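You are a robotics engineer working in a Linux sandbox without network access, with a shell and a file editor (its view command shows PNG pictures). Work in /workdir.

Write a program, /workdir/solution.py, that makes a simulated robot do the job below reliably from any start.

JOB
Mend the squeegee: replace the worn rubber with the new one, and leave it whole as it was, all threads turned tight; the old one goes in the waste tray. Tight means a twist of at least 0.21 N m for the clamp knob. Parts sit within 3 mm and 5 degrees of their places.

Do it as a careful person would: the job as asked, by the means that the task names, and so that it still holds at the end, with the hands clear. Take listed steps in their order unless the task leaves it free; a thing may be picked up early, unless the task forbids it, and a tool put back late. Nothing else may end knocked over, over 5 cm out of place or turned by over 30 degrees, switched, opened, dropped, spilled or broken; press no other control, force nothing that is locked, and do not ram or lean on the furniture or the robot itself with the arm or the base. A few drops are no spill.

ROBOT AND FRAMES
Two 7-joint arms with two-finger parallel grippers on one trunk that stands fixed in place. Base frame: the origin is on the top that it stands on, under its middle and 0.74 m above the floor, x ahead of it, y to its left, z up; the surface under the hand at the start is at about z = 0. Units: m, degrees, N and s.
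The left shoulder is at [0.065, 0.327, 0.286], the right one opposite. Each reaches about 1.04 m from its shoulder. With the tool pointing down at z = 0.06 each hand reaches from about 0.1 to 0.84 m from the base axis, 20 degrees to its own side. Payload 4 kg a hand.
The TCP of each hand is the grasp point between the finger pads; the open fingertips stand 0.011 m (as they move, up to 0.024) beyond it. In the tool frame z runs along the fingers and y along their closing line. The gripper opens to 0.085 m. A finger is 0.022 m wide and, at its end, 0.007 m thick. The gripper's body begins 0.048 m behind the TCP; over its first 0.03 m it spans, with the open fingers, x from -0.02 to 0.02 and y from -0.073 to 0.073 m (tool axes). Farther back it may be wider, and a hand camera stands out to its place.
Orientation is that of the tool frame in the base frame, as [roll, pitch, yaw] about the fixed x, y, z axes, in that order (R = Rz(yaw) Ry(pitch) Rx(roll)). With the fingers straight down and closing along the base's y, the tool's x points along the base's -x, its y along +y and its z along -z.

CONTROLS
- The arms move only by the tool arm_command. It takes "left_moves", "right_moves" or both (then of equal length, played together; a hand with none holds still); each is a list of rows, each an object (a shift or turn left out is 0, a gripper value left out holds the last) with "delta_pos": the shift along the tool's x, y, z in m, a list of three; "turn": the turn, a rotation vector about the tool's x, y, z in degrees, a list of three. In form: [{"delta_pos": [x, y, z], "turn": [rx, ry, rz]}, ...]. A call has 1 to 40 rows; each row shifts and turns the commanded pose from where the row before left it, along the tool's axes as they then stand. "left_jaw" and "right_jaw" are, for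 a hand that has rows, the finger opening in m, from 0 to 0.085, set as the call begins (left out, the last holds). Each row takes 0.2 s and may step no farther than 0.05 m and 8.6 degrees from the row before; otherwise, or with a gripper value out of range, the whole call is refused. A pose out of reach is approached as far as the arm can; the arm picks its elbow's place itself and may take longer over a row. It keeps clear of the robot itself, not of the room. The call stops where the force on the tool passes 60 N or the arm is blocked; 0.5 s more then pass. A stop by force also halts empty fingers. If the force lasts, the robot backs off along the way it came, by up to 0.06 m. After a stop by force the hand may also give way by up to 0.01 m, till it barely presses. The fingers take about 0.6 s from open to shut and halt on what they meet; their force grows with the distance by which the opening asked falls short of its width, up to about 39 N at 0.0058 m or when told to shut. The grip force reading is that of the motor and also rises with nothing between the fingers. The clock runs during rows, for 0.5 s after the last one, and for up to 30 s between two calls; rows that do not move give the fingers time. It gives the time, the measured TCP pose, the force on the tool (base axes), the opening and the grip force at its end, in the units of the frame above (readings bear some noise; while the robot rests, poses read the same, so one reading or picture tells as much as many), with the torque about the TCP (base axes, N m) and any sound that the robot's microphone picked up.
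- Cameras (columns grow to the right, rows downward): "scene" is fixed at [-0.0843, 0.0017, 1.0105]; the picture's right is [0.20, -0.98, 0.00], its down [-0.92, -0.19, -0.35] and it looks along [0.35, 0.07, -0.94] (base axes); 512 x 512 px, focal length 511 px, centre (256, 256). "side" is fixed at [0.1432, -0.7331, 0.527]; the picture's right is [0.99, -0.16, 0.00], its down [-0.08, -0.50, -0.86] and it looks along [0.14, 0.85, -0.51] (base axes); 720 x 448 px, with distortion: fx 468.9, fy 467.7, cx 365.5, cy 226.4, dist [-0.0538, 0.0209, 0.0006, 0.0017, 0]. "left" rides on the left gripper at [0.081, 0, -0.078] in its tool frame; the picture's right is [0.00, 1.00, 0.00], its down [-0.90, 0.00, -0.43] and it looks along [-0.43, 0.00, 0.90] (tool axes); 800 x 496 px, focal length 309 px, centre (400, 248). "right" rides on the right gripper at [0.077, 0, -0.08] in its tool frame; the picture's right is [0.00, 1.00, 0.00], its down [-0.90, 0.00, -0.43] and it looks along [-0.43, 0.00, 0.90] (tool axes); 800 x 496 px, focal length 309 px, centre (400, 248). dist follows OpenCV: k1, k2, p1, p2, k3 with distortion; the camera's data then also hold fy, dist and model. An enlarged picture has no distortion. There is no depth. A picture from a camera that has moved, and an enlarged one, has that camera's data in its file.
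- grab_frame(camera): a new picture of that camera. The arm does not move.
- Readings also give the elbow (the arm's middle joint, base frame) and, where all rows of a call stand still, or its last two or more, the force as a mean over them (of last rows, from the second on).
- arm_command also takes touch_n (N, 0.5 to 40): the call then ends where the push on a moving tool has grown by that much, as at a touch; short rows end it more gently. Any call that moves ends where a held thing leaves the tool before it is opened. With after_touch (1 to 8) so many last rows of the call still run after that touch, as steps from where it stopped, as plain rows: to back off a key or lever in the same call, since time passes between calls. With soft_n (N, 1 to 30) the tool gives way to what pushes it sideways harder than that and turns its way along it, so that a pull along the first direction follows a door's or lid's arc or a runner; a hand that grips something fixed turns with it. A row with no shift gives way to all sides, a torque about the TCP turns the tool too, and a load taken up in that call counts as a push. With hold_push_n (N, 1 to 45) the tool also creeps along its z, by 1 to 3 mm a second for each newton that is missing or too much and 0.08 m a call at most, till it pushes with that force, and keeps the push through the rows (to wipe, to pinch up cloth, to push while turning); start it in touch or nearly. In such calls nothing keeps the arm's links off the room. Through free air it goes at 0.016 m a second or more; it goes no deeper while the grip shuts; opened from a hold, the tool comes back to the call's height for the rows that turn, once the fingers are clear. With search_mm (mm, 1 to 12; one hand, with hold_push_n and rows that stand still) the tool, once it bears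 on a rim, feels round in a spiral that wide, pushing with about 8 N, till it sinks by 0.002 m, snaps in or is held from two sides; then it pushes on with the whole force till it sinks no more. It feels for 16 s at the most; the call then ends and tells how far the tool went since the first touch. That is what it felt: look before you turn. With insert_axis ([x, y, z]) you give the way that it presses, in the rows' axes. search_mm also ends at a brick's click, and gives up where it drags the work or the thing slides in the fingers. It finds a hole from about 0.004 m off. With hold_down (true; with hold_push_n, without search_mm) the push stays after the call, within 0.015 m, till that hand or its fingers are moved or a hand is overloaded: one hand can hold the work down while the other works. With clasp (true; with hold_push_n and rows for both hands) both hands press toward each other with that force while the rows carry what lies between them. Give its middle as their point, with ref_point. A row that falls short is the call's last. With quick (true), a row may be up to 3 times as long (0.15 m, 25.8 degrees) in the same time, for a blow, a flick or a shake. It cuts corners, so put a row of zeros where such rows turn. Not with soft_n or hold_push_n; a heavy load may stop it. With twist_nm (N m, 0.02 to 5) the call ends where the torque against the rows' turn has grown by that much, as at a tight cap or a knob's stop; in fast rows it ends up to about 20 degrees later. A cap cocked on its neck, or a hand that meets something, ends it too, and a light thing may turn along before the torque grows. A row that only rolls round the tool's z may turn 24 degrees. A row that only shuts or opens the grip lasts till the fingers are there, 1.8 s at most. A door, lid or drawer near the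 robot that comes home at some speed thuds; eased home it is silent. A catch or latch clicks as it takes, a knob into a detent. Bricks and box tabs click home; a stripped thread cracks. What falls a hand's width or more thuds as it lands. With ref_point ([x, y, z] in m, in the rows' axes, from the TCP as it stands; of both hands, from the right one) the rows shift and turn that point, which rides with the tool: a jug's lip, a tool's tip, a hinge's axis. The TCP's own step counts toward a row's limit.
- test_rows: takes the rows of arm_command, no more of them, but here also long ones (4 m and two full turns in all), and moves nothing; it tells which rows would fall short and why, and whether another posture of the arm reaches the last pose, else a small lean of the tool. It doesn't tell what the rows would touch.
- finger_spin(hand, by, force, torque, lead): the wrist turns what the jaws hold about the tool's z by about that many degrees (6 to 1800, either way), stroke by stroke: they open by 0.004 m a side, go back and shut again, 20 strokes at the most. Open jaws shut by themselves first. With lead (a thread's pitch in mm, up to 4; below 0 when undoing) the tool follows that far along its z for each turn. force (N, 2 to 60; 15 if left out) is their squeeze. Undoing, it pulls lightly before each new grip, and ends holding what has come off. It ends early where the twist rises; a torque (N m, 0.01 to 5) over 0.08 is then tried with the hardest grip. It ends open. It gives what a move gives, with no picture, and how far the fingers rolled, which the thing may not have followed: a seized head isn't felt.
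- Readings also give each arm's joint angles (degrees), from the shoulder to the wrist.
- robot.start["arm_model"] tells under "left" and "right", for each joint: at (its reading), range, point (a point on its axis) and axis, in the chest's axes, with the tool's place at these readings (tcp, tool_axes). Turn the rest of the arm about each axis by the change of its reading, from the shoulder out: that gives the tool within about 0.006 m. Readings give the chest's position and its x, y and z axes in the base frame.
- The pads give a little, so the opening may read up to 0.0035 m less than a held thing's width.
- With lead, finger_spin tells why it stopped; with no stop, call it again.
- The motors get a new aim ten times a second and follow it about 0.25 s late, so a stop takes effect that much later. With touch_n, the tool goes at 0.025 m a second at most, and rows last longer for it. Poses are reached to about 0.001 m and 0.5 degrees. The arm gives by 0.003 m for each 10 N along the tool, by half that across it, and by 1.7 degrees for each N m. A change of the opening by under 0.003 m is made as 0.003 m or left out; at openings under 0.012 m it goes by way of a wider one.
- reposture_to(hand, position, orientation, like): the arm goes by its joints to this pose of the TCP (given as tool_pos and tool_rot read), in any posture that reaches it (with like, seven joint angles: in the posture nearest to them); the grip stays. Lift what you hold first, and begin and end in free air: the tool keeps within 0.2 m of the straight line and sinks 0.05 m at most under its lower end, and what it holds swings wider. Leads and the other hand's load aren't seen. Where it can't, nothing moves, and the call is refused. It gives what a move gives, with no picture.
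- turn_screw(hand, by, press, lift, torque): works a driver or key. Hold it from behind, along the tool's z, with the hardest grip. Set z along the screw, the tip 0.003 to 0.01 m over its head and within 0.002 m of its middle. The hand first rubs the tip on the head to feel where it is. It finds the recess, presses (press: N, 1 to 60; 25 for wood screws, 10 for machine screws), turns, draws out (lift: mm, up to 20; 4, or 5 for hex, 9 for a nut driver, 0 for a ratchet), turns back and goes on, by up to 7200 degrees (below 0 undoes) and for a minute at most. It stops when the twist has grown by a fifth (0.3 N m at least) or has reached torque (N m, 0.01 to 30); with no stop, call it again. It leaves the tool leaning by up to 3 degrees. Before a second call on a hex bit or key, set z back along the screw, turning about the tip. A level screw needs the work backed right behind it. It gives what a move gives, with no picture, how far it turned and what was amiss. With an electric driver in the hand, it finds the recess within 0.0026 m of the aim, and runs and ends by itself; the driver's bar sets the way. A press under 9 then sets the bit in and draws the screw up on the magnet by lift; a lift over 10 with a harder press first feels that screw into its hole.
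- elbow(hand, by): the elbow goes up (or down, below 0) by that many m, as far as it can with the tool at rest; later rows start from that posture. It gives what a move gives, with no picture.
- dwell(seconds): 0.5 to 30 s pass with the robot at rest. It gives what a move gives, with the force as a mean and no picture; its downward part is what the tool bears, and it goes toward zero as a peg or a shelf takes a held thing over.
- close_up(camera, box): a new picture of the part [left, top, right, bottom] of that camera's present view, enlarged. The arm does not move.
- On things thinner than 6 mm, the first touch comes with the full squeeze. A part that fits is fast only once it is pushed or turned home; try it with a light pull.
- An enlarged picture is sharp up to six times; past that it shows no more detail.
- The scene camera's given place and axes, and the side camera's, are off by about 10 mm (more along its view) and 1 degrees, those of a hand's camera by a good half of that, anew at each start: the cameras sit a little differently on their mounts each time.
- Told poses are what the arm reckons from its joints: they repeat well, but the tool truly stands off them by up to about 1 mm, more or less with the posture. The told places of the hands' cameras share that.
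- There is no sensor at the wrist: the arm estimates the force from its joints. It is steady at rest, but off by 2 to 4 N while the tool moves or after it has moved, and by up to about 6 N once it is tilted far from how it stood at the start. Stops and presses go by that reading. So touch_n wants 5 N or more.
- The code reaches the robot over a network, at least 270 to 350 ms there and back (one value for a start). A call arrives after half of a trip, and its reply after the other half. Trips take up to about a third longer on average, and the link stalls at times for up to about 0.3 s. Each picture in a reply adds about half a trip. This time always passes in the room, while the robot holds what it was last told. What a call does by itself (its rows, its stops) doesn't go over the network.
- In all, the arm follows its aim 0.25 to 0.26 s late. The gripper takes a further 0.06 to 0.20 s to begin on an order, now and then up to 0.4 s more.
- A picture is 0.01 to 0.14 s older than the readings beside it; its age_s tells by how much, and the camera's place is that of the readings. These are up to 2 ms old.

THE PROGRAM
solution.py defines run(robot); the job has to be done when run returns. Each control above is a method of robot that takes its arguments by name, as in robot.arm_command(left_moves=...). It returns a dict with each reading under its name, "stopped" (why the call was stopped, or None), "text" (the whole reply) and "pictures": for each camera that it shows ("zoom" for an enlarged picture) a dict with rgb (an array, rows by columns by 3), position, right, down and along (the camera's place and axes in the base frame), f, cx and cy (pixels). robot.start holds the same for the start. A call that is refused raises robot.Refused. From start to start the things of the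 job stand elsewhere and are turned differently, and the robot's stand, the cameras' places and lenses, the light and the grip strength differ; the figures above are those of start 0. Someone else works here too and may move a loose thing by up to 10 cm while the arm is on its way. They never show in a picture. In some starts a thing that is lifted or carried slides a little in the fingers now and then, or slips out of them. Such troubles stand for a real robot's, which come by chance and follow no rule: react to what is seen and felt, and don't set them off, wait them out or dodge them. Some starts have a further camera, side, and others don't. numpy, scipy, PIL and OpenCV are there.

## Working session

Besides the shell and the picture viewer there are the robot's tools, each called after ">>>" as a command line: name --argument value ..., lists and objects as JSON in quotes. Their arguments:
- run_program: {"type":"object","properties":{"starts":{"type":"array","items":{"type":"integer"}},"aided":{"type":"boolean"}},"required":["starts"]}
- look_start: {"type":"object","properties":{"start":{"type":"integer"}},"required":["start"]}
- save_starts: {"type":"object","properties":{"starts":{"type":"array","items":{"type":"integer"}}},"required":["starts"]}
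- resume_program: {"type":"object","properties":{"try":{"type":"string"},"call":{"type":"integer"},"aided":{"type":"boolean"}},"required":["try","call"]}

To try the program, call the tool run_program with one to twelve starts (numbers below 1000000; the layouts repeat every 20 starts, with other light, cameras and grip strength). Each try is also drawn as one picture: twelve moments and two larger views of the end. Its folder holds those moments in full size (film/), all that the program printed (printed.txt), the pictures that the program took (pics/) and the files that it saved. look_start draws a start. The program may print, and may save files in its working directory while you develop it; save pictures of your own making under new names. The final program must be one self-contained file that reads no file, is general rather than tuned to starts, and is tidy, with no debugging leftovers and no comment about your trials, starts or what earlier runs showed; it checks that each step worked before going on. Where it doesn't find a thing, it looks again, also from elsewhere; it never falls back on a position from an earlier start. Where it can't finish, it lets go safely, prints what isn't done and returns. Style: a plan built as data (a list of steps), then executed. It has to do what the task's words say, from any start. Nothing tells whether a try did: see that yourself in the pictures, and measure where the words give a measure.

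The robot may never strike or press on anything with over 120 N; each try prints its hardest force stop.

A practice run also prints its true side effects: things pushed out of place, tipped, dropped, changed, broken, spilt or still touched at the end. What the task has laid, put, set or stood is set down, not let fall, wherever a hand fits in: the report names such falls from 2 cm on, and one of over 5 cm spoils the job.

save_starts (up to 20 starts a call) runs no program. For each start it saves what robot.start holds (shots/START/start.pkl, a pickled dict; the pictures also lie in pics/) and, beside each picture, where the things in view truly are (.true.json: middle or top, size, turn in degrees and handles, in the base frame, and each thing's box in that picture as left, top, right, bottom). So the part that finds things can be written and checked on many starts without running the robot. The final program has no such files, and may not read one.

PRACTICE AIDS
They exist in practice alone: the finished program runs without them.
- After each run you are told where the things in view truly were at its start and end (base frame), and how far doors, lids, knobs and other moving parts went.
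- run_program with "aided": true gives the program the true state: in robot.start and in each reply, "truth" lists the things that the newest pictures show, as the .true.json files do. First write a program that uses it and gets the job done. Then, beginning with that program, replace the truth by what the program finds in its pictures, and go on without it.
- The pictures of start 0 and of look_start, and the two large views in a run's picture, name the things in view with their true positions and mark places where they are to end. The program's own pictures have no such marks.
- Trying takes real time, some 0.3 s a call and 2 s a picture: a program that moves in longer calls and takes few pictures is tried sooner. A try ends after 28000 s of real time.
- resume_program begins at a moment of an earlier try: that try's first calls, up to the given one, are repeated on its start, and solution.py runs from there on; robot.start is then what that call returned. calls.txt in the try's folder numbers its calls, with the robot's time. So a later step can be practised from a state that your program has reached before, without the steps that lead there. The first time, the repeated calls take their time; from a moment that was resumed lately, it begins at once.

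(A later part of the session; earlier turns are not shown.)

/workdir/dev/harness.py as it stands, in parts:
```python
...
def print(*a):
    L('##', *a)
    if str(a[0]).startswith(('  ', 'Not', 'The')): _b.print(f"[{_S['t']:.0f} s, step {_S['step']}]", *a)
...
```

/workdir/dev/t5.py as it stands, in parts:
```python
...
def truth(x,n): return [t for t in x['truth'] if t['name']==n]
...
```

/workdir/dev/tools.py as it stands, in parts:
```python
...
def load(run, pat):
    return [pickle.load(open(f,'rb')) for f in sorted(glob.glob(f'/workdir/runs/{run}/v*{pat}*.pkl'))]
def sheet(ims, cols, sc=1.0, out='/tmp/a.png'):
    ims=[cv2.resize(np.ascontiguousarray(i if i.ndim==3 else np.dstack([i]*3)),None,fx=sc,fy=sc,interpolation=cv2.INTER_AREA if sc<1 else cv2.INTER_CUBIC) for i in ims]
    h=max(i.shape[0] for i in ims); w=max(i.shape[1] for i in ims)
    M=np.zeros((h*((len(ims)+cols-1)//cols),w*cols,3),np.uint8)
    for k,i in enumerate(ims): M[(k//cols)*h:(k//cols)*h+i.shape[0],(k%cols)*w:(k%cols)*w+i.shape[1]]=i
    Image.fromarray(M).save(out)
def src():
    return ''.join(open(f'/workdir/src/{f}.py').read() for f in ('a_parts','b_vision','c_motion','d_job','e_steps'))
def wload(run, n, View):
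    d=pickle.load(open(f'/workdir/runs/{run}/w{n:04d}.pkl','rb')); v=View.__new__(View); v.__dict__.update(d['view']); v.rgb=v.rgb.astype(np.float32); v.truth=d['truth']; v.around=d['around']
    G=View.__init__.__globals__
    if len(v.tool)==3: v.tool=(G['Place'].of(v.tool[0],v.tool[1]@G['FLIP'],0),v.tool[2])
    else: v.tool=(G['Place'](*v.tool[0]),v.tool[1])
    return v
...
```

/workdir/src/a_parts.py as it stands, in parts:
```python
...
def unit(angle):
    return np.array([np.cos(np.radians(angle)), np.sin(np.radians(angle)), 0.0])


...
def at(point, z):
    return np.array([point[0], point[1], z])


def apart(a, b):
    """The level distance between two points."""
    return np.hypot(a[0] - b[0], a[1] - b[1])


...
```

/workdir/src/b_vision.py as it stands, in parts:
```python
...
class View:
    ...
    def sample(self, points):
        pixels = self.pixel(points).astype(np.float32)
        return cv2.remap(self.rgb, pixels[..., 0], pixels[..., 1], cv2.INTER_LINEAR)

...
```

View /tmp/a.png

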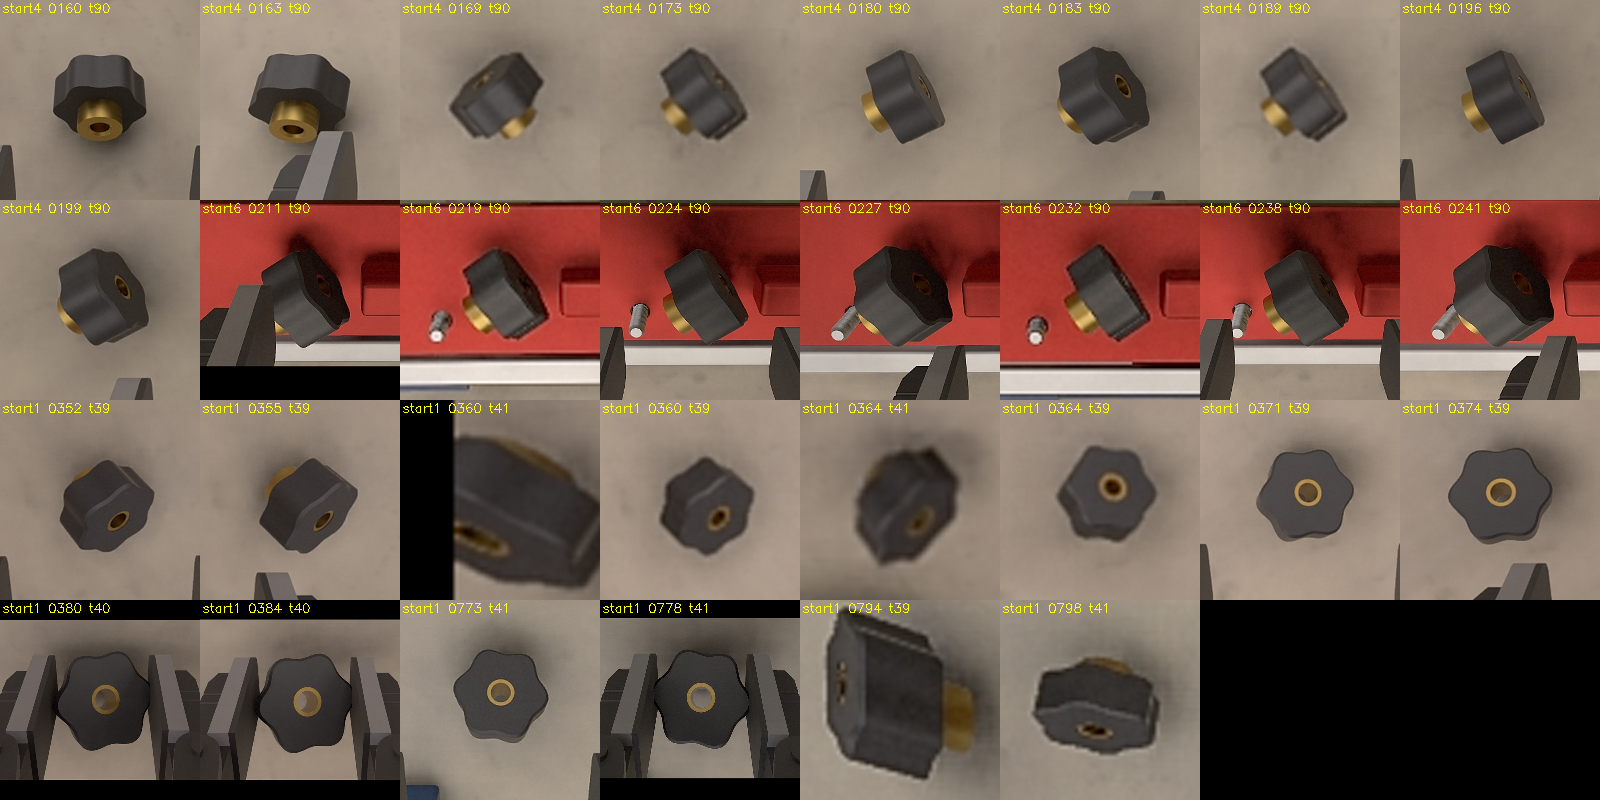

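```bash
cd /workdir/dev && cat > t13.py <<'EOF'
from tools import *
import os,sys
exec(src())
def views(run,lo=0,hi=9999):
    for f in sorted(os.listdir(f'../runs/{run}')):
        if f[0]=='w' and f.endswith('pkl') and lo<=int(f[1:5])<=hi: yield int(f[1:5]),wload(run,int(f[1:5]),View)
if __name__=='__main__':
  np.set_printoptions(precision=2,suppress=True,linewidth=170)
  for run in ('020_start1','020_start2','020_start4','020_start6','019_start3','019_start14','019_start5','019_start9','014_start11','014_start12','013_start7','013_start18'):
    k=0
    for n,v in views(run,60):
        if v.around and np.ndim(v.around[0])==1 and v.around[1]==0.06:
            t=min(v.truth['clamp knob'],key=lambda t:apart(t['centre'],v.around[0]))
            if t.get('tilt',0)>3 or apart(t['centre'],v.around[0])>.003: continue
            top=at(t['centre'],t['centre'][2]+.0102)
            P=np.array([[top+r*unit(a) for a in range(0,360,10)] for r in (.0038,.007,.011)])
            rgb=v.sample(P); l=np.log(rgb+4); f=lambda x:np.r_[np.median(x.max(-1)),np.median(np.log(x+4)[...,0]-np.log(x+4)[...,1]),np.median(np.log(x+4)[...,2]-np.log(x+4)[...,1])]
            m=v.rgb.max(-1)
            print(run,n,'z',t['centre'][2],'head',f(rgb[1:]),'ring',f(rgb[0]),'pic',f(v.rgb),np.percentile(m,[75,90])); k+=1
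            if k>2: break
EOF
python3 t13.py; python3 -c "
from tools import *
import pickle
ims=[pickle.load(open(f'/workdir/shots/{s}/start.pkl','rb'))['pictures']['scene']['rgb'] for s in range(20)]
sheet(ims,5,.62)"
```

```text
020_start1 70 z 0.045 head [43.77  0.04 -0.  ] ring [149.21   0.23  -0.62] pic [110.     0.1   -0.11] [120. 127.]
020_start1 164 z 0.045 head [43.9   0.04 -0.  ] ring [85.48  0.25 -0.53] pic [110.     0.1   -0.12] [122. 130.]
020_start2 69 z 0.045 head [38.95  0.08 -0.06] ring [138.98   0.28  -0.8 ] pic [103.     0.14  -0.18] [113. 118.]
020_start2 140 z 0.011 head [47.69  0.08 -0.08] ring [87.2   0.29 -0.73] pic [114.     0.13  -0.2 ] [122. 129.]
020_start2 156 z 0.011 head [50.58  0.08 -0.07] ring [196.49   0.24  -0.68] pic [118.     0.13  -0.2 ] [126. 132.]
020_start4 69 z 0.045 head [43.02  0.06 -0.02] ring [54.95  0.26 -0.65] pic [108.     0.13  -0.15] [119. 126.]
020_start6 69 z 0.045 head [43.17  0.07 -0.06] ring [134.22   0.26  -0.66] pic [115.     0.14  -0.18] [131. 137.]
020_start6 140 z 0.011 head [54.06  0.08 -0.07] ring [202.75   0.27  -0.8 ] pic [122.     0.13  -0.2 ] [134. 142.]
020_start6 156 z 0.011 head [54.07  0.08 -0.08] ring [214.45   0.24  -0.64] pic [125.     0.13  -0.2 ] [136. 142.]
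019_start3 67 z 0.045 head [44.18  0.03 -0.01] ring [168.63   0.22  -0.66] pic [101.     0.09  -0.11] [123. 131.]
019_start3 121 z 0.011 head [42.95  0.02 -0.  ] ring [102.81   0.21  -0.62] pic [120.     0.09  -0.14] [128. 134.]
019_start3 126 z 0.045 head [46.87  0.03 -0.01] ring [167.6    0.23  -0.69] pic [121.     0.09  -0.13] [133. 138.]
019_start14 79 z 0.045 head [45.03  0.07 -0.02] ring [91.56  0.25 -0.55] pic [113.     0.13  -0.14] [127. 132.]
019_start14 133 z 0.011 head [57.66  0.06 -0.03] ring [212.15   0.24  -0.65] pic [139.     0.13  -0.16] [145. 150.]
019_start14 138 z 0.045 head [46.63  0.07 -0.02] ring [159.67   0.27  -0.73] pic [117.     0.14  -0.15] [129. 140.]
019_start5 70 z 0.045 head [44.16 -0.02 -0.01] ring [100.76   0.18  -0.55] pic [107.     0.04  -0.12] [119. 124.]
019_start5 122 z 0.011 head [44.5  -0.02 -0.01] ring [172.64   0.18  -0.74] pic [111.     0.03  -0.15] [118. 121.]
019_start5 127 z 0.045 head [44.05 -0.03 -0.  ] ring [46.36  0.18 -0.57] pic [111.     0.04  -0.13] [122. 129.]
019_start9 70 z 0.045 head [54.19  0.04 -0.06] ring [197.81   0.22  -0.73] pic [127.     0.09  -0.16] [150. 158.]
019_start9 122 z 0.011 head [56.22  0.04 -0.06] ring [128.16   0.23  -0.7 ] pic [137.     0.1   -0.19] [144. 149.]
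019_start9 127 z 0.045 head [54.02  0.04 -0.06] ring [192.04   0.22  -0.65] pic [135.     0.09  -0.17] [152. 159.]
014_start11 65 z 0.045 head [47.14  0.08 -0.01] ring [48.19  0.14 -0.14] pic [99.    0.13 -0.12] [118. 131.]
014_start11 116 z 0.011 head [27.86  0.09 -0.  ] ring [27.2   0.2  -0.12] pic [114.     0.13  -0.15] [123. 128.]
014_start11 118 z 0.011 head [30.92  0.08 -0.01] ring [30.65  0.27 -0.27] pic [114.     0.13  -0.15] [121. 126.]
014_start12 60 z 0.045 head [39.35  0.    0.  ] ring [51.93  0.14 -0.27] pic [97.    0.07 -0.12] [105. 114.]
014_start12 111 z 0.011 head [25.69  0.02  0.  ] ring [24.66  0.22 -0.34] pic [105.     0.07  -0.14] [110. 114.]
014_start12 115 z 0.045 head [37.99  0.    0.  ] ring [58.66  0.16 -0.37] pic [88.    0.08 -0.12] [103. 115.]
013_start7 80 z 0.011 head [29.67 -0.01 -0.02] ring [60.54  0.23 -0.77] pic [116.     0.07  -0.15] [121. 125.]
013_start7 84 z 0.045 head [44.97  0.   -0.02] ring [120.9    0.21  -0.65] pic [100.     0.07  -0.14] [117. 139.]
013_start7 133 z 0.011 head [30.85  0.   -0.01] ring [38.24  0.22 -0.6 ] pic [115.     0.08  -0.15] [120. 125.]
013_start18 110 z 0.011 head [48.91 -0.03  0.03] ring [127.81   0.17  -0.62] pic [127.     0.03  -0.11] [133. 138.]
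013_start18 123 z 0.045 head [63.9   0.01 -0.01] ring [68.07  0.06 -0.08] pic [142.     0.08  -0.11] [172. 188.]
013_start18 283 z 0.011 head [54.42 -0.03  0.03] ring [80.28  0.16 -0.62] pic [140.     0.03  -0.11] [146. 151.]
```

View /tmp/a.png

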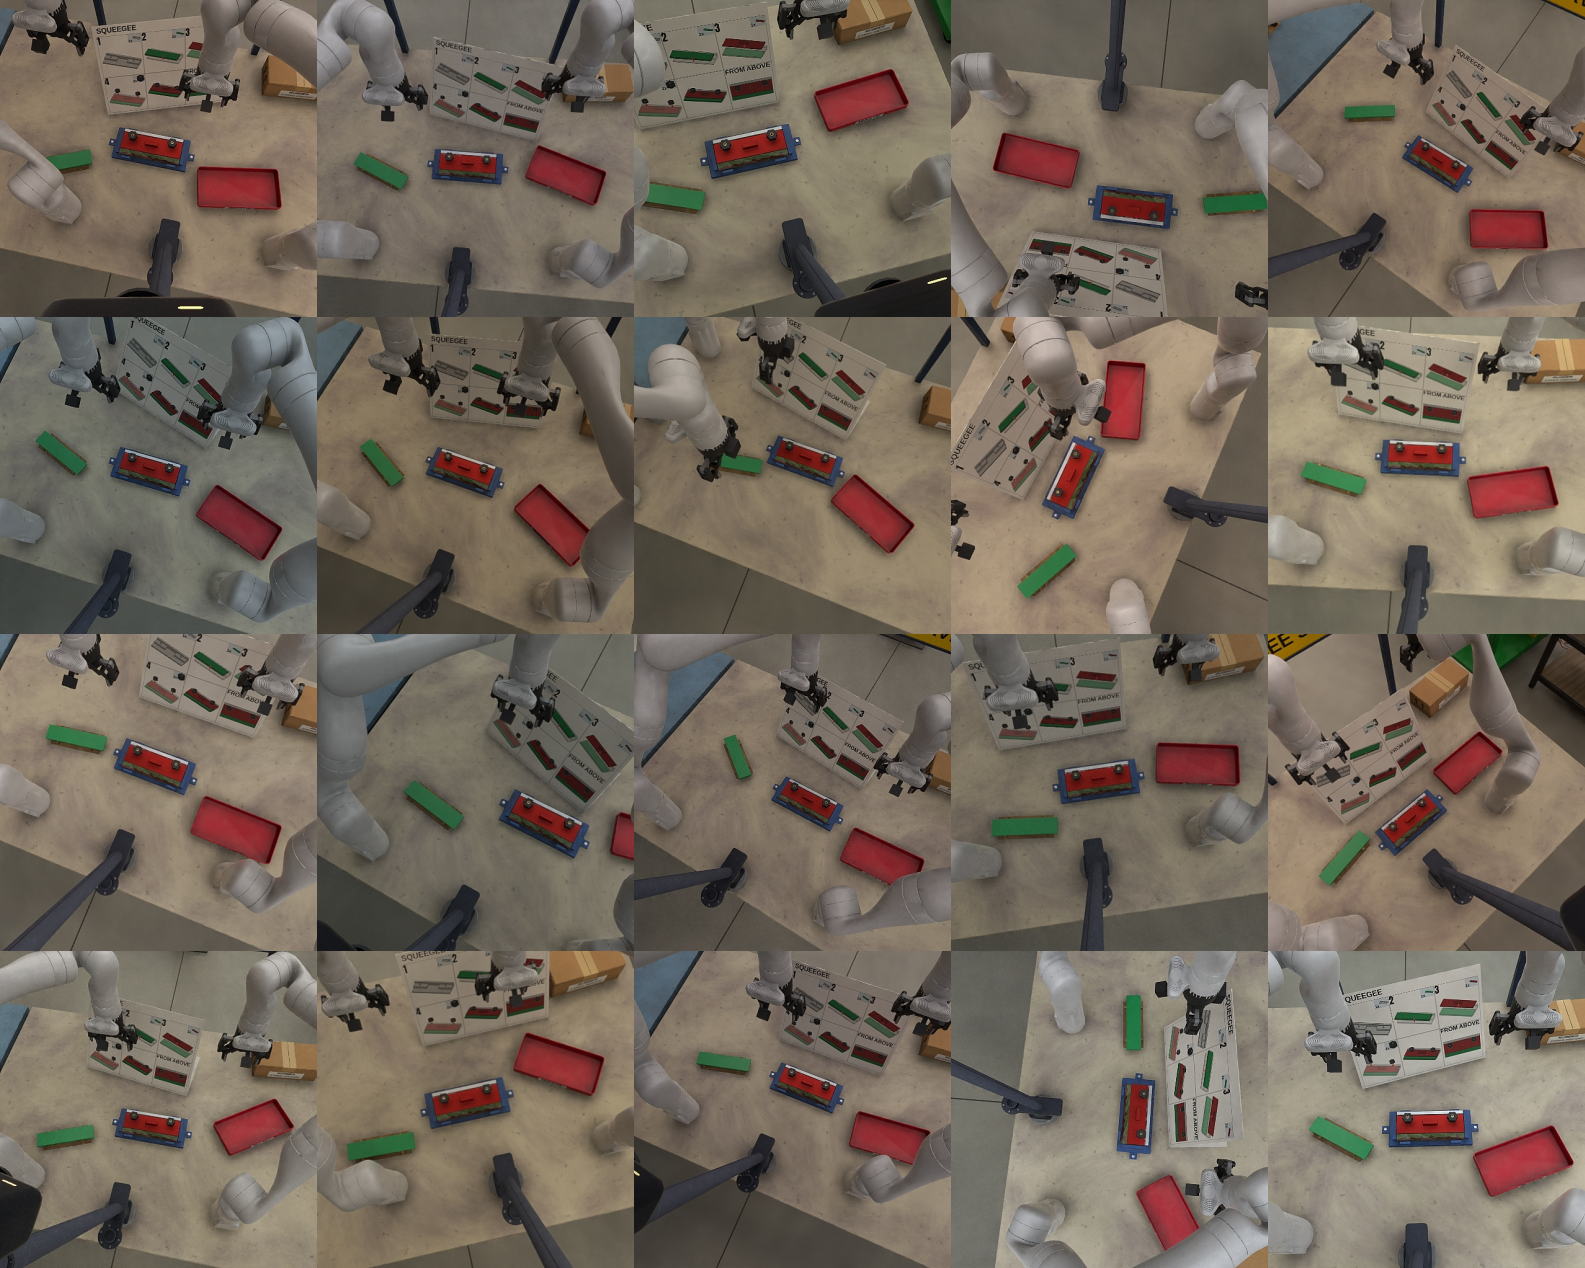

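```bash
cd /workdir && cat build.sh && wc -l src/*.py && cat src/a_parts.py src/b_vision.py
```

```text
#!/bin/bash
# build.sh [dev [state-file|-] [test-file]]
cd /workdir; cat src/a_parts.py src/b_vision.py src/c_motion.py src/d_job.py src/e_steps.py > solution.py
[ "$1" = dev ] && cat dev/harness.py >> solution.py
[ -n "$2" ] && [ "$2" != - ] && echo "_RESUME = '$(base64 -w0 $2)'" >> solution.py
[ -n "$3" ] && cat $3 >> solution.py
python3 -m py_compile solution.py && wc -l solution.py
  170 src/a_parts.py
  338 src/b_vision.py
  192 src/c_motion.py
  469 src/d_job.py
  259 src/e_steps.py
 1428 total
"""Mend the squeegee: take it apart, swap the rubber and clamp it together again.

Lengths are in metres and angles in degrees, in the robot's base frame. The squeegee's own
frame has x along it and y from the rubber towards the holder's back wall.
"""
from collections import namedtuple
from functools import lru_cache
from itertools import product

import cv2
import numpy as np
from scipy.ndimage import gaussian_filter1d
from scipy.optimize import least_squares
from scipy.spatial import ConvexHull
from scipy.spatial.transform import Rotation

# ------------------------------------------------------------------------------------ the things

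# A flat, oblong thing. Its colour is a range of log(red / green) and of log(blue / green), its
# tint is the mix of channels in which it stands out, and its fray is the width of a ragged edge.
Slab = namedtuple("Slab", "name length width thickness colour tint fray", defaults=(None, None, 0.0))

NEW_RUBBER = Slab("new rubber", 0.2, 0.05, 0.01, ((-9, -0.42), (-9, -0.2)), (-0.5, 1, -0.5))
WORN_RUBBER = Slab("worn rubber", 0.2, 0.05, 0.01, ((-0.42, 0.03), (-9, -0.33)), (-0.5, 1, -0.5), 0.007)
BAR = Slab("clamp bar", 0.1995, 0.0565, 0.005, ((0.85, 9), (-9, 0.03)), (1, -1, 0))
TRAY = Slab("waste tray", 0.26, 0.13, 0.03, ((0.65, 9), (-0.1, 9)), (1, -1, 0))
FIXTURE = Slab("fixture", 0.3, 0.115, 0.02, ((-9, -0.06), (0.16, 9)))
KNOB = Slab("knob", 0.032, 0.032, 0.021)
REST = Slab("rest", 0.17, 0.07, 0.014)
BLOCK = Slab("block on the bar", 0.045, 0.016, 0.016)
BRASS = (0.03, 0.6), (-9, -0.58)

# How a part is gripped: its width there, the opening on the way in, how far the fingertips go
# below its top and how far off its middle they take it.
Grip = namedtuple("Grip", "width opening depth aside")

KNOB_GRIP = Grip(0.031, 0.046, 0.0125, 0.0)
BAR_GRIP = Grip(0.014, 0.04, -0.002, 0.008)
RUBBER_GRIP = Grip(0.048, 0.066, 0.009, 0.008)

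STUD_X, STUD_Y, STUD_TOP, STUD_RADIUS, STUD_TIP_RADIUS = 0.066, 0.008, 0.049, 0.003, 0.00205
FIXTURE_Y = -0.011
SLOT_Y, SLOT_TOP = -0.0303, 0.03
BAR_Y, BAR_TOP = -0.006, 0.0345
KNOB_TOP, KNOB_LOOSE_TOP, KNOB_HEAD, RING_RADIUS = 0.055, 0.0615, 0.012, 0.00445
THREAD_PITCH, THREAD_ANGLE, TIGHT_NM = 0.001, 2160, 0.21
TRAY_FLOOR = 0.004

# The fixture with the bare holder as boxes: x, y, top, length and width.
FIXTURE_BOXES = ((0, FIXTURE_Y, 0.031, FIXTURE.length, FIXTURE.width), (0, FIXTURE_Y, 0.01, 0.35, 0.03),
                 (0, 0.03, 0.04, 0.2, 0.01), (-STUD_X, STUD_Y, STUD_TOP, 0.004, 0.004),
                 (STUD_X, STUD_Y, STUD_TOP, 0.004, 0.004))

UP = np.array([0.0, 0.0, 1.0])


class Trouble(Exception):
    """A step did not work."""


def unit(angle):
    return np.array([np.cos(np.radians(angle)), np.sin(np.radians(angle)), 0.0])


def heading(vector):
    return np.degrees(np.arctan2(vector[1], vector[0]))


def wrap(angle, period=360):
    return (angle + period / 2) % period - period / 2


def at(point, z):
    return np.array([point[0], point[1], z])


def apart(a, b):
    """The level distance between two points."""
    return np.hypot(a[0] - b[0], a[1] - b[1])


@lru_cache(maxsize=4096)
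def rotation(yaw, pitch, roll):
    return Rotation.from_euler("ZXY", [yaw, roll, pitch], degrees=True).as_matrix()


class Place(namedtuple("Place", "p yaw pitch roll", defaults=(0.0, 0.0))):
    """A point, a heading and the slopes along and across that heading.

    For a thing, the point is the middle of its top and x runs along it. For a tool, the point is
    the TCP, x is the way its camera looks and z runs up the fingers. The yaw is not wrapped, so
    it also tells how far the wrist is wound.
    """

    @classmethod
    def of(cls, p, axes, near_yaw):
        yaw, roll, pitch = Rotation.from_matrix(axes).as_euler("ZXY", degrees=True)
        return cls(p, near_yaw + wrap(yaw - near_yaw), pitch, roll)

    @property
    def axes(self):
        return rotation(self.yaw, self.pitch, self.roll)

    @property
    def slope(self):
        return np.degrees(np.arccos(np.clip(self.axes[2, 2], -1, 1)))

    def point(self, x, y, z=0.0):
        return self.p + self.axes @ [x, y, z]

    def points(self, local):
        return self.p + local @ self.axes.T

    def local(self, points):
        return (points - self.p) @ self.axes

    def carrying(self, inner):
        """The place of something that is given in this frame."""
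        return Place.of(self.point(*inner.p), self.axes @ inner.axes, self.yaw + inner.yaw)

    def inverse(self):
        return Place.of(-self.p @ self.axes, self.axes.T, -self.yaw)

    def headed(self, yaw):
        """The same oblong, described from the end whose heading is nearest to this one."""
        halves = round((yaw - self.yaw) / 180)
        sign = -1 if halves % 2 else 1
        return Place(self.p, self.yaw + 180 * halves, sign * self.pitch, sign * self.roll)

    def shifted(self, shift):
        return self._replace(p=self.p + shift)

    def backed(self, distance):
        return self._replace(p=self.point(0, 0, distance))

    def turned(self, angle):
        return self._replace(yaw=self.yaw + angle)

    def raised(self, z):
        return self._replace(p=at(self.p, max(self.p[2], z)))

    def angle_to(self, other):
        return np.linalg.norm(np.subtract(self[1:], other[1:]))

    def near(self, other, distance, angle):
        return np.linalg.norm(self.p - other.p) < distance and self.angle_to(other) < angle

    def way_to(self, other, step, turn):
        """Places on the straight way to another, no farther apart than a step and a turn."""
        count = int(max(np.linalg.norm(other.p - self.p) / step, self.angle_to(other) / turn)) + 1
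        return [Place(*[old + (new - old) * index / count for old, new in zip(self, other)])
                for index in range(1, count + 1)]


class Box(namedtuple("Box", "place length width")):
    """An oblong block that reaches from the bench up to its place."""

    @property
    def corners(self):
        return self.place.points(np.array(list(product((-0.5, 0.5), (-0.5, 0.5), (0,)))) * [self.length, self.width, 0])

    def gap(self, points):
        """How far points lie beside it."""
        beyond = np.abs(self.place.local(points)[..., :2]) - [self.length / 2, self.width / 2]
        return np.linalg.norm(np.maximum(beyond, 0), axis=-1)


def headroom(points, boxes, margin):
    """How high points are over the bench and over the boxes that come within a margin of them."""
    return points[..., 2] - np.max([(box.gap(points) < margin) * box.place.p[2] for box in boxes], axis=0)

# ---------------------------------------------------------------------------------------- seeing

# How freely a fit may depart from its guess in x, y, z, yaw, pitch and roll.
LEVEL = np.array([1, 1, 2e-6, 1e3, 2e-3, 2e-3])
HELD = np.array([1, 1, 0.02, 1e3, 10, 2e-3])
FREE = np.array([1, 1, 0.02, 1e3, 10, 10])


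def fingertip(opening):
    """How far the fingertips stand beyond the TCP."""
    return np.sqrt(0.057 ** 2 - (opening / 2 - 0.006) ** 2) - 0.033


class View:
    """A picture with its camera; for a hand's camera also the tool's pose and opening."""

    def __init__(self, picture, correction=np.zeros(6)):
        self.rgb = picture["rgb"].astype(np.float32)
        self.focal = picture["f"]
        self.centre = np.array([picture["cx"], picture["cy"]]) - 0.5
        told = np.array([picture["right"], picture["down"], picture["along"]]).T
        self.told = Rotation.from_matrix(told).as_matrix(), np.array(picture["position"])
        self.tool = None
        self.correct(correction)

    def correct(self, correction):
        """Turn and shift the camera on its mount."""
        axes, eye = self.told
        self.axes = axes @ Rotation.from_rotvec(correction[:3]).as_matrix()
        self.eye = eye + axes @ correction[3:]

    def pixel(self, points):
        seen = (points - self.eye) @ self.axes
        return self.centre + self.focal * seen[..., :2] / np.maximum(seen[..., 2:], 1e-3)

    def ray(self, pixels):
        slope = (pixels - self.centre) / self.focal
        return np.concatenate([slope, np.ones_like(slope[..., :1])], -1) @ self.axes.T

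    def on_level(self, pixels, z):
        ray = self.ray(pixels)
        return self.eye + ray * (z - self.eye[2]) / np.minimum(ray[..., 2:], -0.05)

    def relevel(self, points, z):
        """Where the lines of sight to these points meet another level."""
        return self.on_level(self.pixel(points), z)

    def sample(self, points):
        pixels = self.pixel(points).astype(np.float32)
        return cv2.remap(self.rgb, pixels[..., 0], pixels[..., 1], cv2.INTER_LINEAR)

    def shows(self, points):
        """Which points lie in the picture and not behind the fingers."""
        pixels = self.pixel(points)
        shown = np.all((pixels > 2) & (pixels < np.array(self.rgb.shape[1::-1]) - 3), axis=-1)
        if self.tool:
            pose, opening = self.tool
            eye, points = pose.local(self.eye), pose.local(points)
            for face in (-0.013, 0.013):
                share = (face - eye[0]) / np.maximum(points[..., 0] - eye[0], 1e-6)
                _, y, z = np.moveaxis(eye + share[..., None] * (points - eye), -1, 0)
                solid = ((np.abs(y) > opening / 2 - 0.002) | (z > 0.044)) & (np.abs(y) < 0.08)
                shown &= ~((share < 1.02) & solid & (z > -fingertip(opening) - 0.004))
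        return shown

    def mask(self, colour):
        return has_colour(cv2.GaussianBlur(self.rgb, (0, 0), 0.8), colour)


def has_colour(rgb, colour):
    logs = np.log(rgb + 4)
    (red_low, red_high), (blue_low, blue_high) = colour
    red, blue = logs[..., 0] - logs[..., 1], logs[..., 2] - logs[..., 1]
    return (red > red_low) & (red < red_high) & (blue > blue_low) & (blue < blue_high)


def lattice(place, half_length, half_width, spacing):
    x = np.arange(-half_length, half_length + spacing / 2, spacing)
    y = np.arange(-half_width, half_width + spacing / 2, spacing)
    return place.points(np.stack(np.broadcast_arrays(x[None, :], y[:, None], 0.0), axis=-1))


def edge_offsets(view, points, normals, reach, tint):
    """Where along each normal the tint falls most steeply, and how steeply."""
    steps = np.linspace(-1, 1, 41) * np.reshape(reach, (-1, 1))
    profile = view.sample(points[:, None] + normals[:, None] * steps[..., None]) @ np.array(tint, float)
    fall = -gaussian_filter1d(np.maximum(profile, 0), 2.0, axis=1, order=1, mode="nearest")
    peak = fall.argmax(axis=1)[:, None]
    weight = np.maximum(fall - 0.5 * fall.max(axis=1, keepdims=True), 0) * (np.abs(np.arange(41) - peak) <= 6)
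    return (weight * steps).sum(axis=1) / (weight.sum(axis=1) + 1e-9), fall.max(axis=1)


def blobs(view, slab, level, join=0.004):
    """Patches of a slab's colour as (place, length, width), supposing that they lie at this level."""
    size = 2 * int(join * view.focal / (view.eye[2] - level) / 2) + 1
    mask = cv2.morphologyEx(view.mask(slab.colour).astype(np.uint8), cv2.MORPH_OPEN, np.ones((2, 2), np.uint8))
    mask = cv2.morphologyEx(mask, cv2.MORPH_CLOSE, np.ones((size, size), np.uint8))
    found = []
    for contour in cv2.findContours(mask, cv2.RETR_EXTERNAL, cv2.CHAIN_APPROX_NONE)[0]:
        if len(contour) < 30:
            continue
        outline = view.on_level(contour[:, 0] - 0.5, level)[:, :2].astype(np.float32)
        middle, sides, angle = cv2.minAreaRect(outline)
        if min(sides) > 0.015 and max(sides) > 0.04:
            found.append((Place(at(middle, level), angle + 90 * (sides[1] > sides[0])), max(sides), min(sides)))
    return found


def slab_outline(slab):
    """Points round a slab's top, their normals and their sides: front, one end, back, other end."""
    along, across = np.linspace(-0.46, 0.46, 40) * slab.length, np.linspace(-0.36, 0.36, 16) * slab.width
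    outline, normals, sides = [], [], []
    for sign, y in ((-1, slab.fray - slab.width / 2), (1, slab.width / 2)):
        outline += [(x, y, 0) for x in along] + [(sign * slab.length / 2, y, 0) for y in across]
        normals += [(0, sign, 0)] * len(along) + [(sign, 0, 0)] * len(across)
        sides += [1 + sign] * len(along) + [2 + sign] * len(across)
    return np.array(outline), np.array(normals, float), np.array(sides)


def fit_slab(views, slab, guess, leeway):
    """Fit the outline of a slab's top to some views; None unless the outline is really there."""
    outline, normals, sides = slab_outline(slab)
    frayed = (sides == 0) & (slab.fray > 0)
    start, place = np.hstack(guess), guess

    for reach in (0.012, 0.005, 0.002):
        points, outward = place.points(outline), normals @ place.axes.T
        shown, used, eyes, rays = np.zeros(4), [], [], []
        for view in views:
            offsets, steepness = edge_offsets(view, points, outward, np.maximum(reach, 0.8 * slab.fray * frayed), slab.tint)
            visible = view.shows(points)
            clear = np.flatnonzero(visible & (steepness > 0.3))
            shown += np.bincount(sides[visible], minlength=4)
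            used += list(clear)
            eyes += [view.eye] * len(clear)
            rays += list(view.ray(view.pixel(points + outward * offsets[:, None]))[clear])
        if len(used) < 25:
            return None
        used, eyes, rays = np.array(used), np.array(eyes), np.array(rays)

        def misses(values):
            trial = Place(values[:3], *values[3:])
            starts, ways = trial.local(eyes), rays @ trial.axes
            hits = starts - ways * (starts[:, 2:] / ways[:, 2:])
            return ((hits - outline[used]) * normals[used]).sum(axis=1) * np.where(frayed[used], 0.12, 1)

        fit = least_squares(lambda values: np.r_[misses(values), (values - start) / leeway * 2e-4] * 8 / reach,
                            np.hstack(place), loss="cauchy", x_scale=[1e-3] * 3 + [0.5] * 3, max_nfev=40)
        place = Place(fit.x[:3], *fit.x[3:])

    good = np.abs(misses(fit.x)) < max(0.0006, 0.7 * np.linalg.norm(place.p - views[0].eye) / views[0].focal)
    counts = np.bincount(sides[used][good], minlength=4)
    whole = min(counts[0], counts[2]) >= 8 and max(counts[1], counts[3]) >= 7 and np.all(counts >= 0.4 * shown - 2)
    return place if whole and counts.sum() > 0.62 * shown.sum() else None


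def rough_slabs(view, slab, level):
    """Patches of about a slab's size, of which a part may be hidden."""
    return [place for place, length, width in blobs(view, slab, level)
            if 0.55 < length / slab.length < 1.35 and 0.6 < width / slab.width < 1.45]


def find_slab(view, slab, last):
    """A slab near where it last was, however it lies now; or None."""
    guesses, level = [last], last.p[2]
    for rough, length, _ in sorted(blobs(view, slab, level), key=lambda blob: apart(blob[0].p, last.p)):
        rough, height = rough.headed(last.yaw), view.eye[2] - (view.eye[2] - level) * slab.length / length
        if -0.01 < height < 0.09:
            guesses.append(Place(view.relevel(rough.p, height), rough.yaw))
        guesses += [Place(rough.point(end * (slab.length - length) / 2, 0), rough.yaw) for end in (-1, 1)]
    for roll, guess in product((0,) if slab is TRAY else (0, -30, 30), guesses):
        place = fit_slab([view], slab, guess._replace(roll=guess.roll + roll), LEVEL if slab is TRAY else FREE)
        if place and -0.005 < place.p[2] < 0.08 and place.slope < 50 and apart(place.p, last.p) < 0.15:
            return place
    return None


def bar_heading(view, bar):
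    """The bar's place, headed so that its holes lie on the side of its y."""
    dips = []
    for side in (1, -1):
        spots = np.array([[bar.point(end * x, side * (STUD_Y - BAR_Y)) for x in (STUD_X, 0.085)] for end in (-1, 1)])
        redness = view.sample(spots) @ np.array(BAR.tint, float)
        dips.append(((1 - redness[:, 0] / np.maximum(redness[:, 1], 1)) * view.shows(spots).all(axis=1)).max())
    return bar if dips[0] > dips[1] else bar.headed(bar.yaw + 180)


def fit_circle(view, centre, radius, reach, tint):
    """The middle and radius of a bright disc, and the part of its rim that was seen."""
    normals = np.array([unit(angle) for angle in np.arange(0, 360, 7.5)])
    for _ in range(2):
        offsets, steepness = edge_offsets(view, centre + normals * radius, normals, reach, tint)
        fit = least_squares(lambda v: (normals[:, :2] @ v[:2] + v[2] - offsets) / 1e-4, np.zeros(3),
                            loss="cauchy", x_scale=1e-3)
        centre = centre + at(fit.x, 0)
    return centre, radius + fit.x[2], np.mean((np.abs(fit.fun) < 3) & (steepness > 0.3))


def annulus(inner, outer, spacing):
    half = int(outer / spacing) + 1
    radii = np.hypot(*np.mgrid[-half:half + 1, -half:half + 1]) * spacing
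    kernel = ((radii >= inner) & (radii < outer)).astype(np.float32)
    return kernel / kernel.sum()


def find_rings(view, near, reach):
    """The brass rings of upright knobs whose tops are about level with a point, the clearest first."""
    spacing = 0.0004 if reach < 0.06 else 0.0007
    points = lattice(Place(near, 0), reach + 0.012, reach + 0.012, spacing)
    rgb = view.sample(points)
    brass = rgb[..., :2].min(axis=-1) - rgb[..., 2]
    ring, head = annulus(0.0032, 0.0044, spacing), annulus(0.0062, 0.0108, spacing)
    score = cv2.filter2D(brass, -1, ring) - 2 * cv2.filter2D(np.abs(brass), -1, head)
    score[cv2.filter2D(rgb[..., 0], -1, ring) < 1.4 * cv2.filter2D(rgb[..., 0], -1, head)] = 0
    found = []
    while score.max() > 5 and len(found) < 4:
        peak = points[np.unravel_index(score.argmax(), score.shape)]
        score[np.linalg.norm(points - peak, axis=-1) < 0.015] = 0
        centre, radius, seen = fit_circle(view, peak, RING_RADIUS, 0.0014, (0.6, 0.4, 0))
        if seen > 0.6 and abs(radius - RING_RADIUS) < 0.0007:
            found.append(centre)
    return found


def patches(mask, size):
    """The convex patches of a mask that are wider than a size, as (middle, area), in cells."""
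    mask = cv2.morphologyEx(mask.astype(np.uint8), cv2.MORPH_OPEN, np.ones((size, size), np.uint8))
    contours = cv2.findContours(mask, cv2.RETR_EXTERNAL, cv2.CHAIN_APPROX_NONE)[0]
    moments = [cv2.moments(cv2.convexHull(contour)) for contour in contours]
    return [(np.array([each["m10"], each["m01"]]) / each["m00"], each["m00"]) for each in moments if each["m00"]]


def find_hubs(view, near, reach):
    """Knobs that show their brass hub, as the middles of head and hub, about level with a point."""
    spacing, half = 0.0005, reach + 0.03
    points = lattice(Place(near, 0), half, half, spacing)
    rgb, shown = cv2.GaussianBlur(view.sample(points), (0, 0), 1.0), view.shows(points)
    brass = has_colour(rgb, BRASS) & shown
    found = []
    for hub, hub_area in patches(brass, 5):
        if not 25e-6 < hub_area * spacing ** 2 < 400e-6:
            continue
        distance = np.linalg.norm(points - points[0, 0] - at(hub * spacing, 0), axis=-1)
        dark = rgb.max(axis=-1) < 0.5 * np.median(rgb[..., 0][brass & (distance < 0.008)])
        dark &= has_colour(rgb, ((-0.3, 0.3), (-0.4, 0.25))) & shown & (distance < 0.032)
        head, head_area = max(patches(dark, 7), key=lambda patch: patch[1], default=(None, 0))
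        if 250e-6 < head_area * spacing ** 2 < 1600e-6:
            found.append([points[0, 0] + at(middle * spacing, 0) for middle in (head, hub)])
    return found


def crossing(views, points):
    """Where the lines of sight of two views to their points meet, and by how much they miss."""
    first, second = [point - view.eye for view, point in zip(views, points)]
    lengths = np.linalg.lstsq(np.c_[first, -second], views[1].eye - views[0].eye, rcond=None)[0]
    one, other = views[0].eye + first * lengths[0], views[1].eye + second * lengths[1]
    return (one + other) / 2, np.linalg.norm(one - other)


def find_knobs(views, near, reach):
    """The knobs near a point that two views agree on: upright, on their side or upside down."""
    found = []
    for pair in product(*[find_hubs(view, near, reach) for view in views]):
        (head, miss), (hub, _) = [crossing(views, points) for points in zip(*pair)]
        if miss < 0.004 and -0.002 < head[2] < 0.08 and np.linalg.norm(hub - head) < 0.022:
            offset = np.mean([view.relevel(seen[1], head[2]) - view.relevel(seen[0], head[2])
                              for view, seen in zip(views, pair)], axis=0)
            found.append(Place(head, heading(-offset), 180 if hub[2] - head[2] > 0.007 else 90).backed(KNOB_HEAD / 2))
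    levels = (near[2], KNOB.thickness, 0.045, KNOB_LOOSE_TOP)
    for rings in product(*[[ring for z in levels for ring in find_rings(view, at(near, z), reach)] for view in views]):
        top, miss = crossing(views, rings)
        if miss < 0.0015 and 0.015 < top[2] < 0.08 and all(apart(top, other.p) > 0.015 for other in found):
            found.append(Place(top, 0.0))
    return found


def find_stud(view, near, reach=0.003):
    """The bright tip of a stud, or None."""
    spacing = 0.0002
    points = lattice(Place(near, 0), reach + 0.004, reach + 0.004, spacing)
    grey = view.sample(points)[..., 1]
    rim = annulus(STUD_TIP_RADIUS + 0.0001, STUD_TIP_RADIUS + 0.0008, spacing)
    tip = cv2.filter2D(grey, -1, annulus(0, STUD_TIP_RADIUS - 0.0003, spacing))
    rows, columns = np.indices(rim.shape) - len(rim) // 2
    quarters = [rim * (np.cos(np.arctan2(rows, columns) - angle) > 0.7) for angle in np.arange(8) * np.pi / 4]
    contrast = np.array([tip - cv2.filter2D(grey, -1, quarter / quarter.sum()) for quarter in quarters])
    score = (0.2 * contrast.mean(axis=0) + contrast.min(axis=0)) * (np.linalg.norm(points - near, axis=-1) < reach)
    if score.max() < 3:
        return None
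    peak = points[np.unravel_index(score.argmax(), score.shape)]
    centre, radius, seen = fit_circle(view, peak, STUD_TIP_RADIUS, 0.0008, (0, 1, 0))
    return centre if seen > 0.6 and abs(radius - STUD_TIP_RADIUS) < 0.0005 else None


def find_stud_over_bar(view, near):
    """The end of a stud against the red of the bar, or None."""
    spacing = 0.0002
    points = lattice(Place(near, 0), 0.008, 0.008, spacing)
    red = has_colour(view.sample(points), BAR.colour).astype(np.float32)
    rim, end = annulus(STUD_RADIUS, STUD_RADIUS + 0.0005, spacing), annulus(0, STUD_RADIUS, spacing)
    score = (cv2.filter2D(red, -1, rim) - 4 * cv2.filter2D(red, -1, end)) * (np.linalg.norm(points - near, axis=-1) < 0.004)
    return points[np.unravel_index(score.argmax(), score.shape)] if score.max() > 0.35 else None


def holder_from(ends):
    """The squeegee's frame, from the two knobs or studs in the order of its x."""
    yaw = heading(ends[1] - ends[0])
    return Place(at((ends[0] + ends[1]) / 2 - STUD_Y * unit(yaw + 90), 0), yaw)


def find_fixture(view):
    """The squeegee's frame, roughly: a blue oblong round a red bar, the rubber at its front."""
    for place, length, width in blobs(view, FIXTURE, FIXTURE.thickness, join=0.012):
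        if not (0.22 < length < 0.33 and 0.085 < width < 0.145):
            continue
        for bar, bar_length, _ in blobs(view, BAR._replace(colour=((0.85, 9), (-9, 9))), BAR_TOP):
            if apart(bar.p, place.p) < 0.04 and 0.17 < bar_length < 0.23:
                points = lattice(bar, 0.09, 0.05, 0.002)
                worn = has_colour(view.sample(points), WORN_RUBBER.colour)
                if worn.sum() > 20:
                    yaw = bar.yaw + 180 * (bar.local(points[worn])[:, 1].mean() > 0)
                    return Place(at(bar.p - BAR_Y * unit(yaw + 90), 0), wrap(yaw))
    return None


def solve_mount(sightings, knobs):
    """The correction of a camera's mount that makes all its sightings of the two knobs agree."""
    def misses(values):
        errors = []
        for view, index, pixel in sightings:
            view.correct(values[:6])
            errors += list(view.on_level(pixel, KNOB_TOP)[:2] - values[6:].reshape(2, 2)[index])
        return np.r_[np.array(errors) / 0.0004, values[:3] / 0.007, values[3:6] / [0.005, 0.005, 0.008]]

    fit = least_squares(misses, np.r_[np.zeros(6), knobs[0][:2], knobs[1][:2]], x_scale=1e-3)
    return fit.x[:6], [at(xy, KNOB_TOP) for xy in fit.x[6:].reshape(2, 2)], np.abs(fit.fun[:-6]).max() * 0.0004
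```

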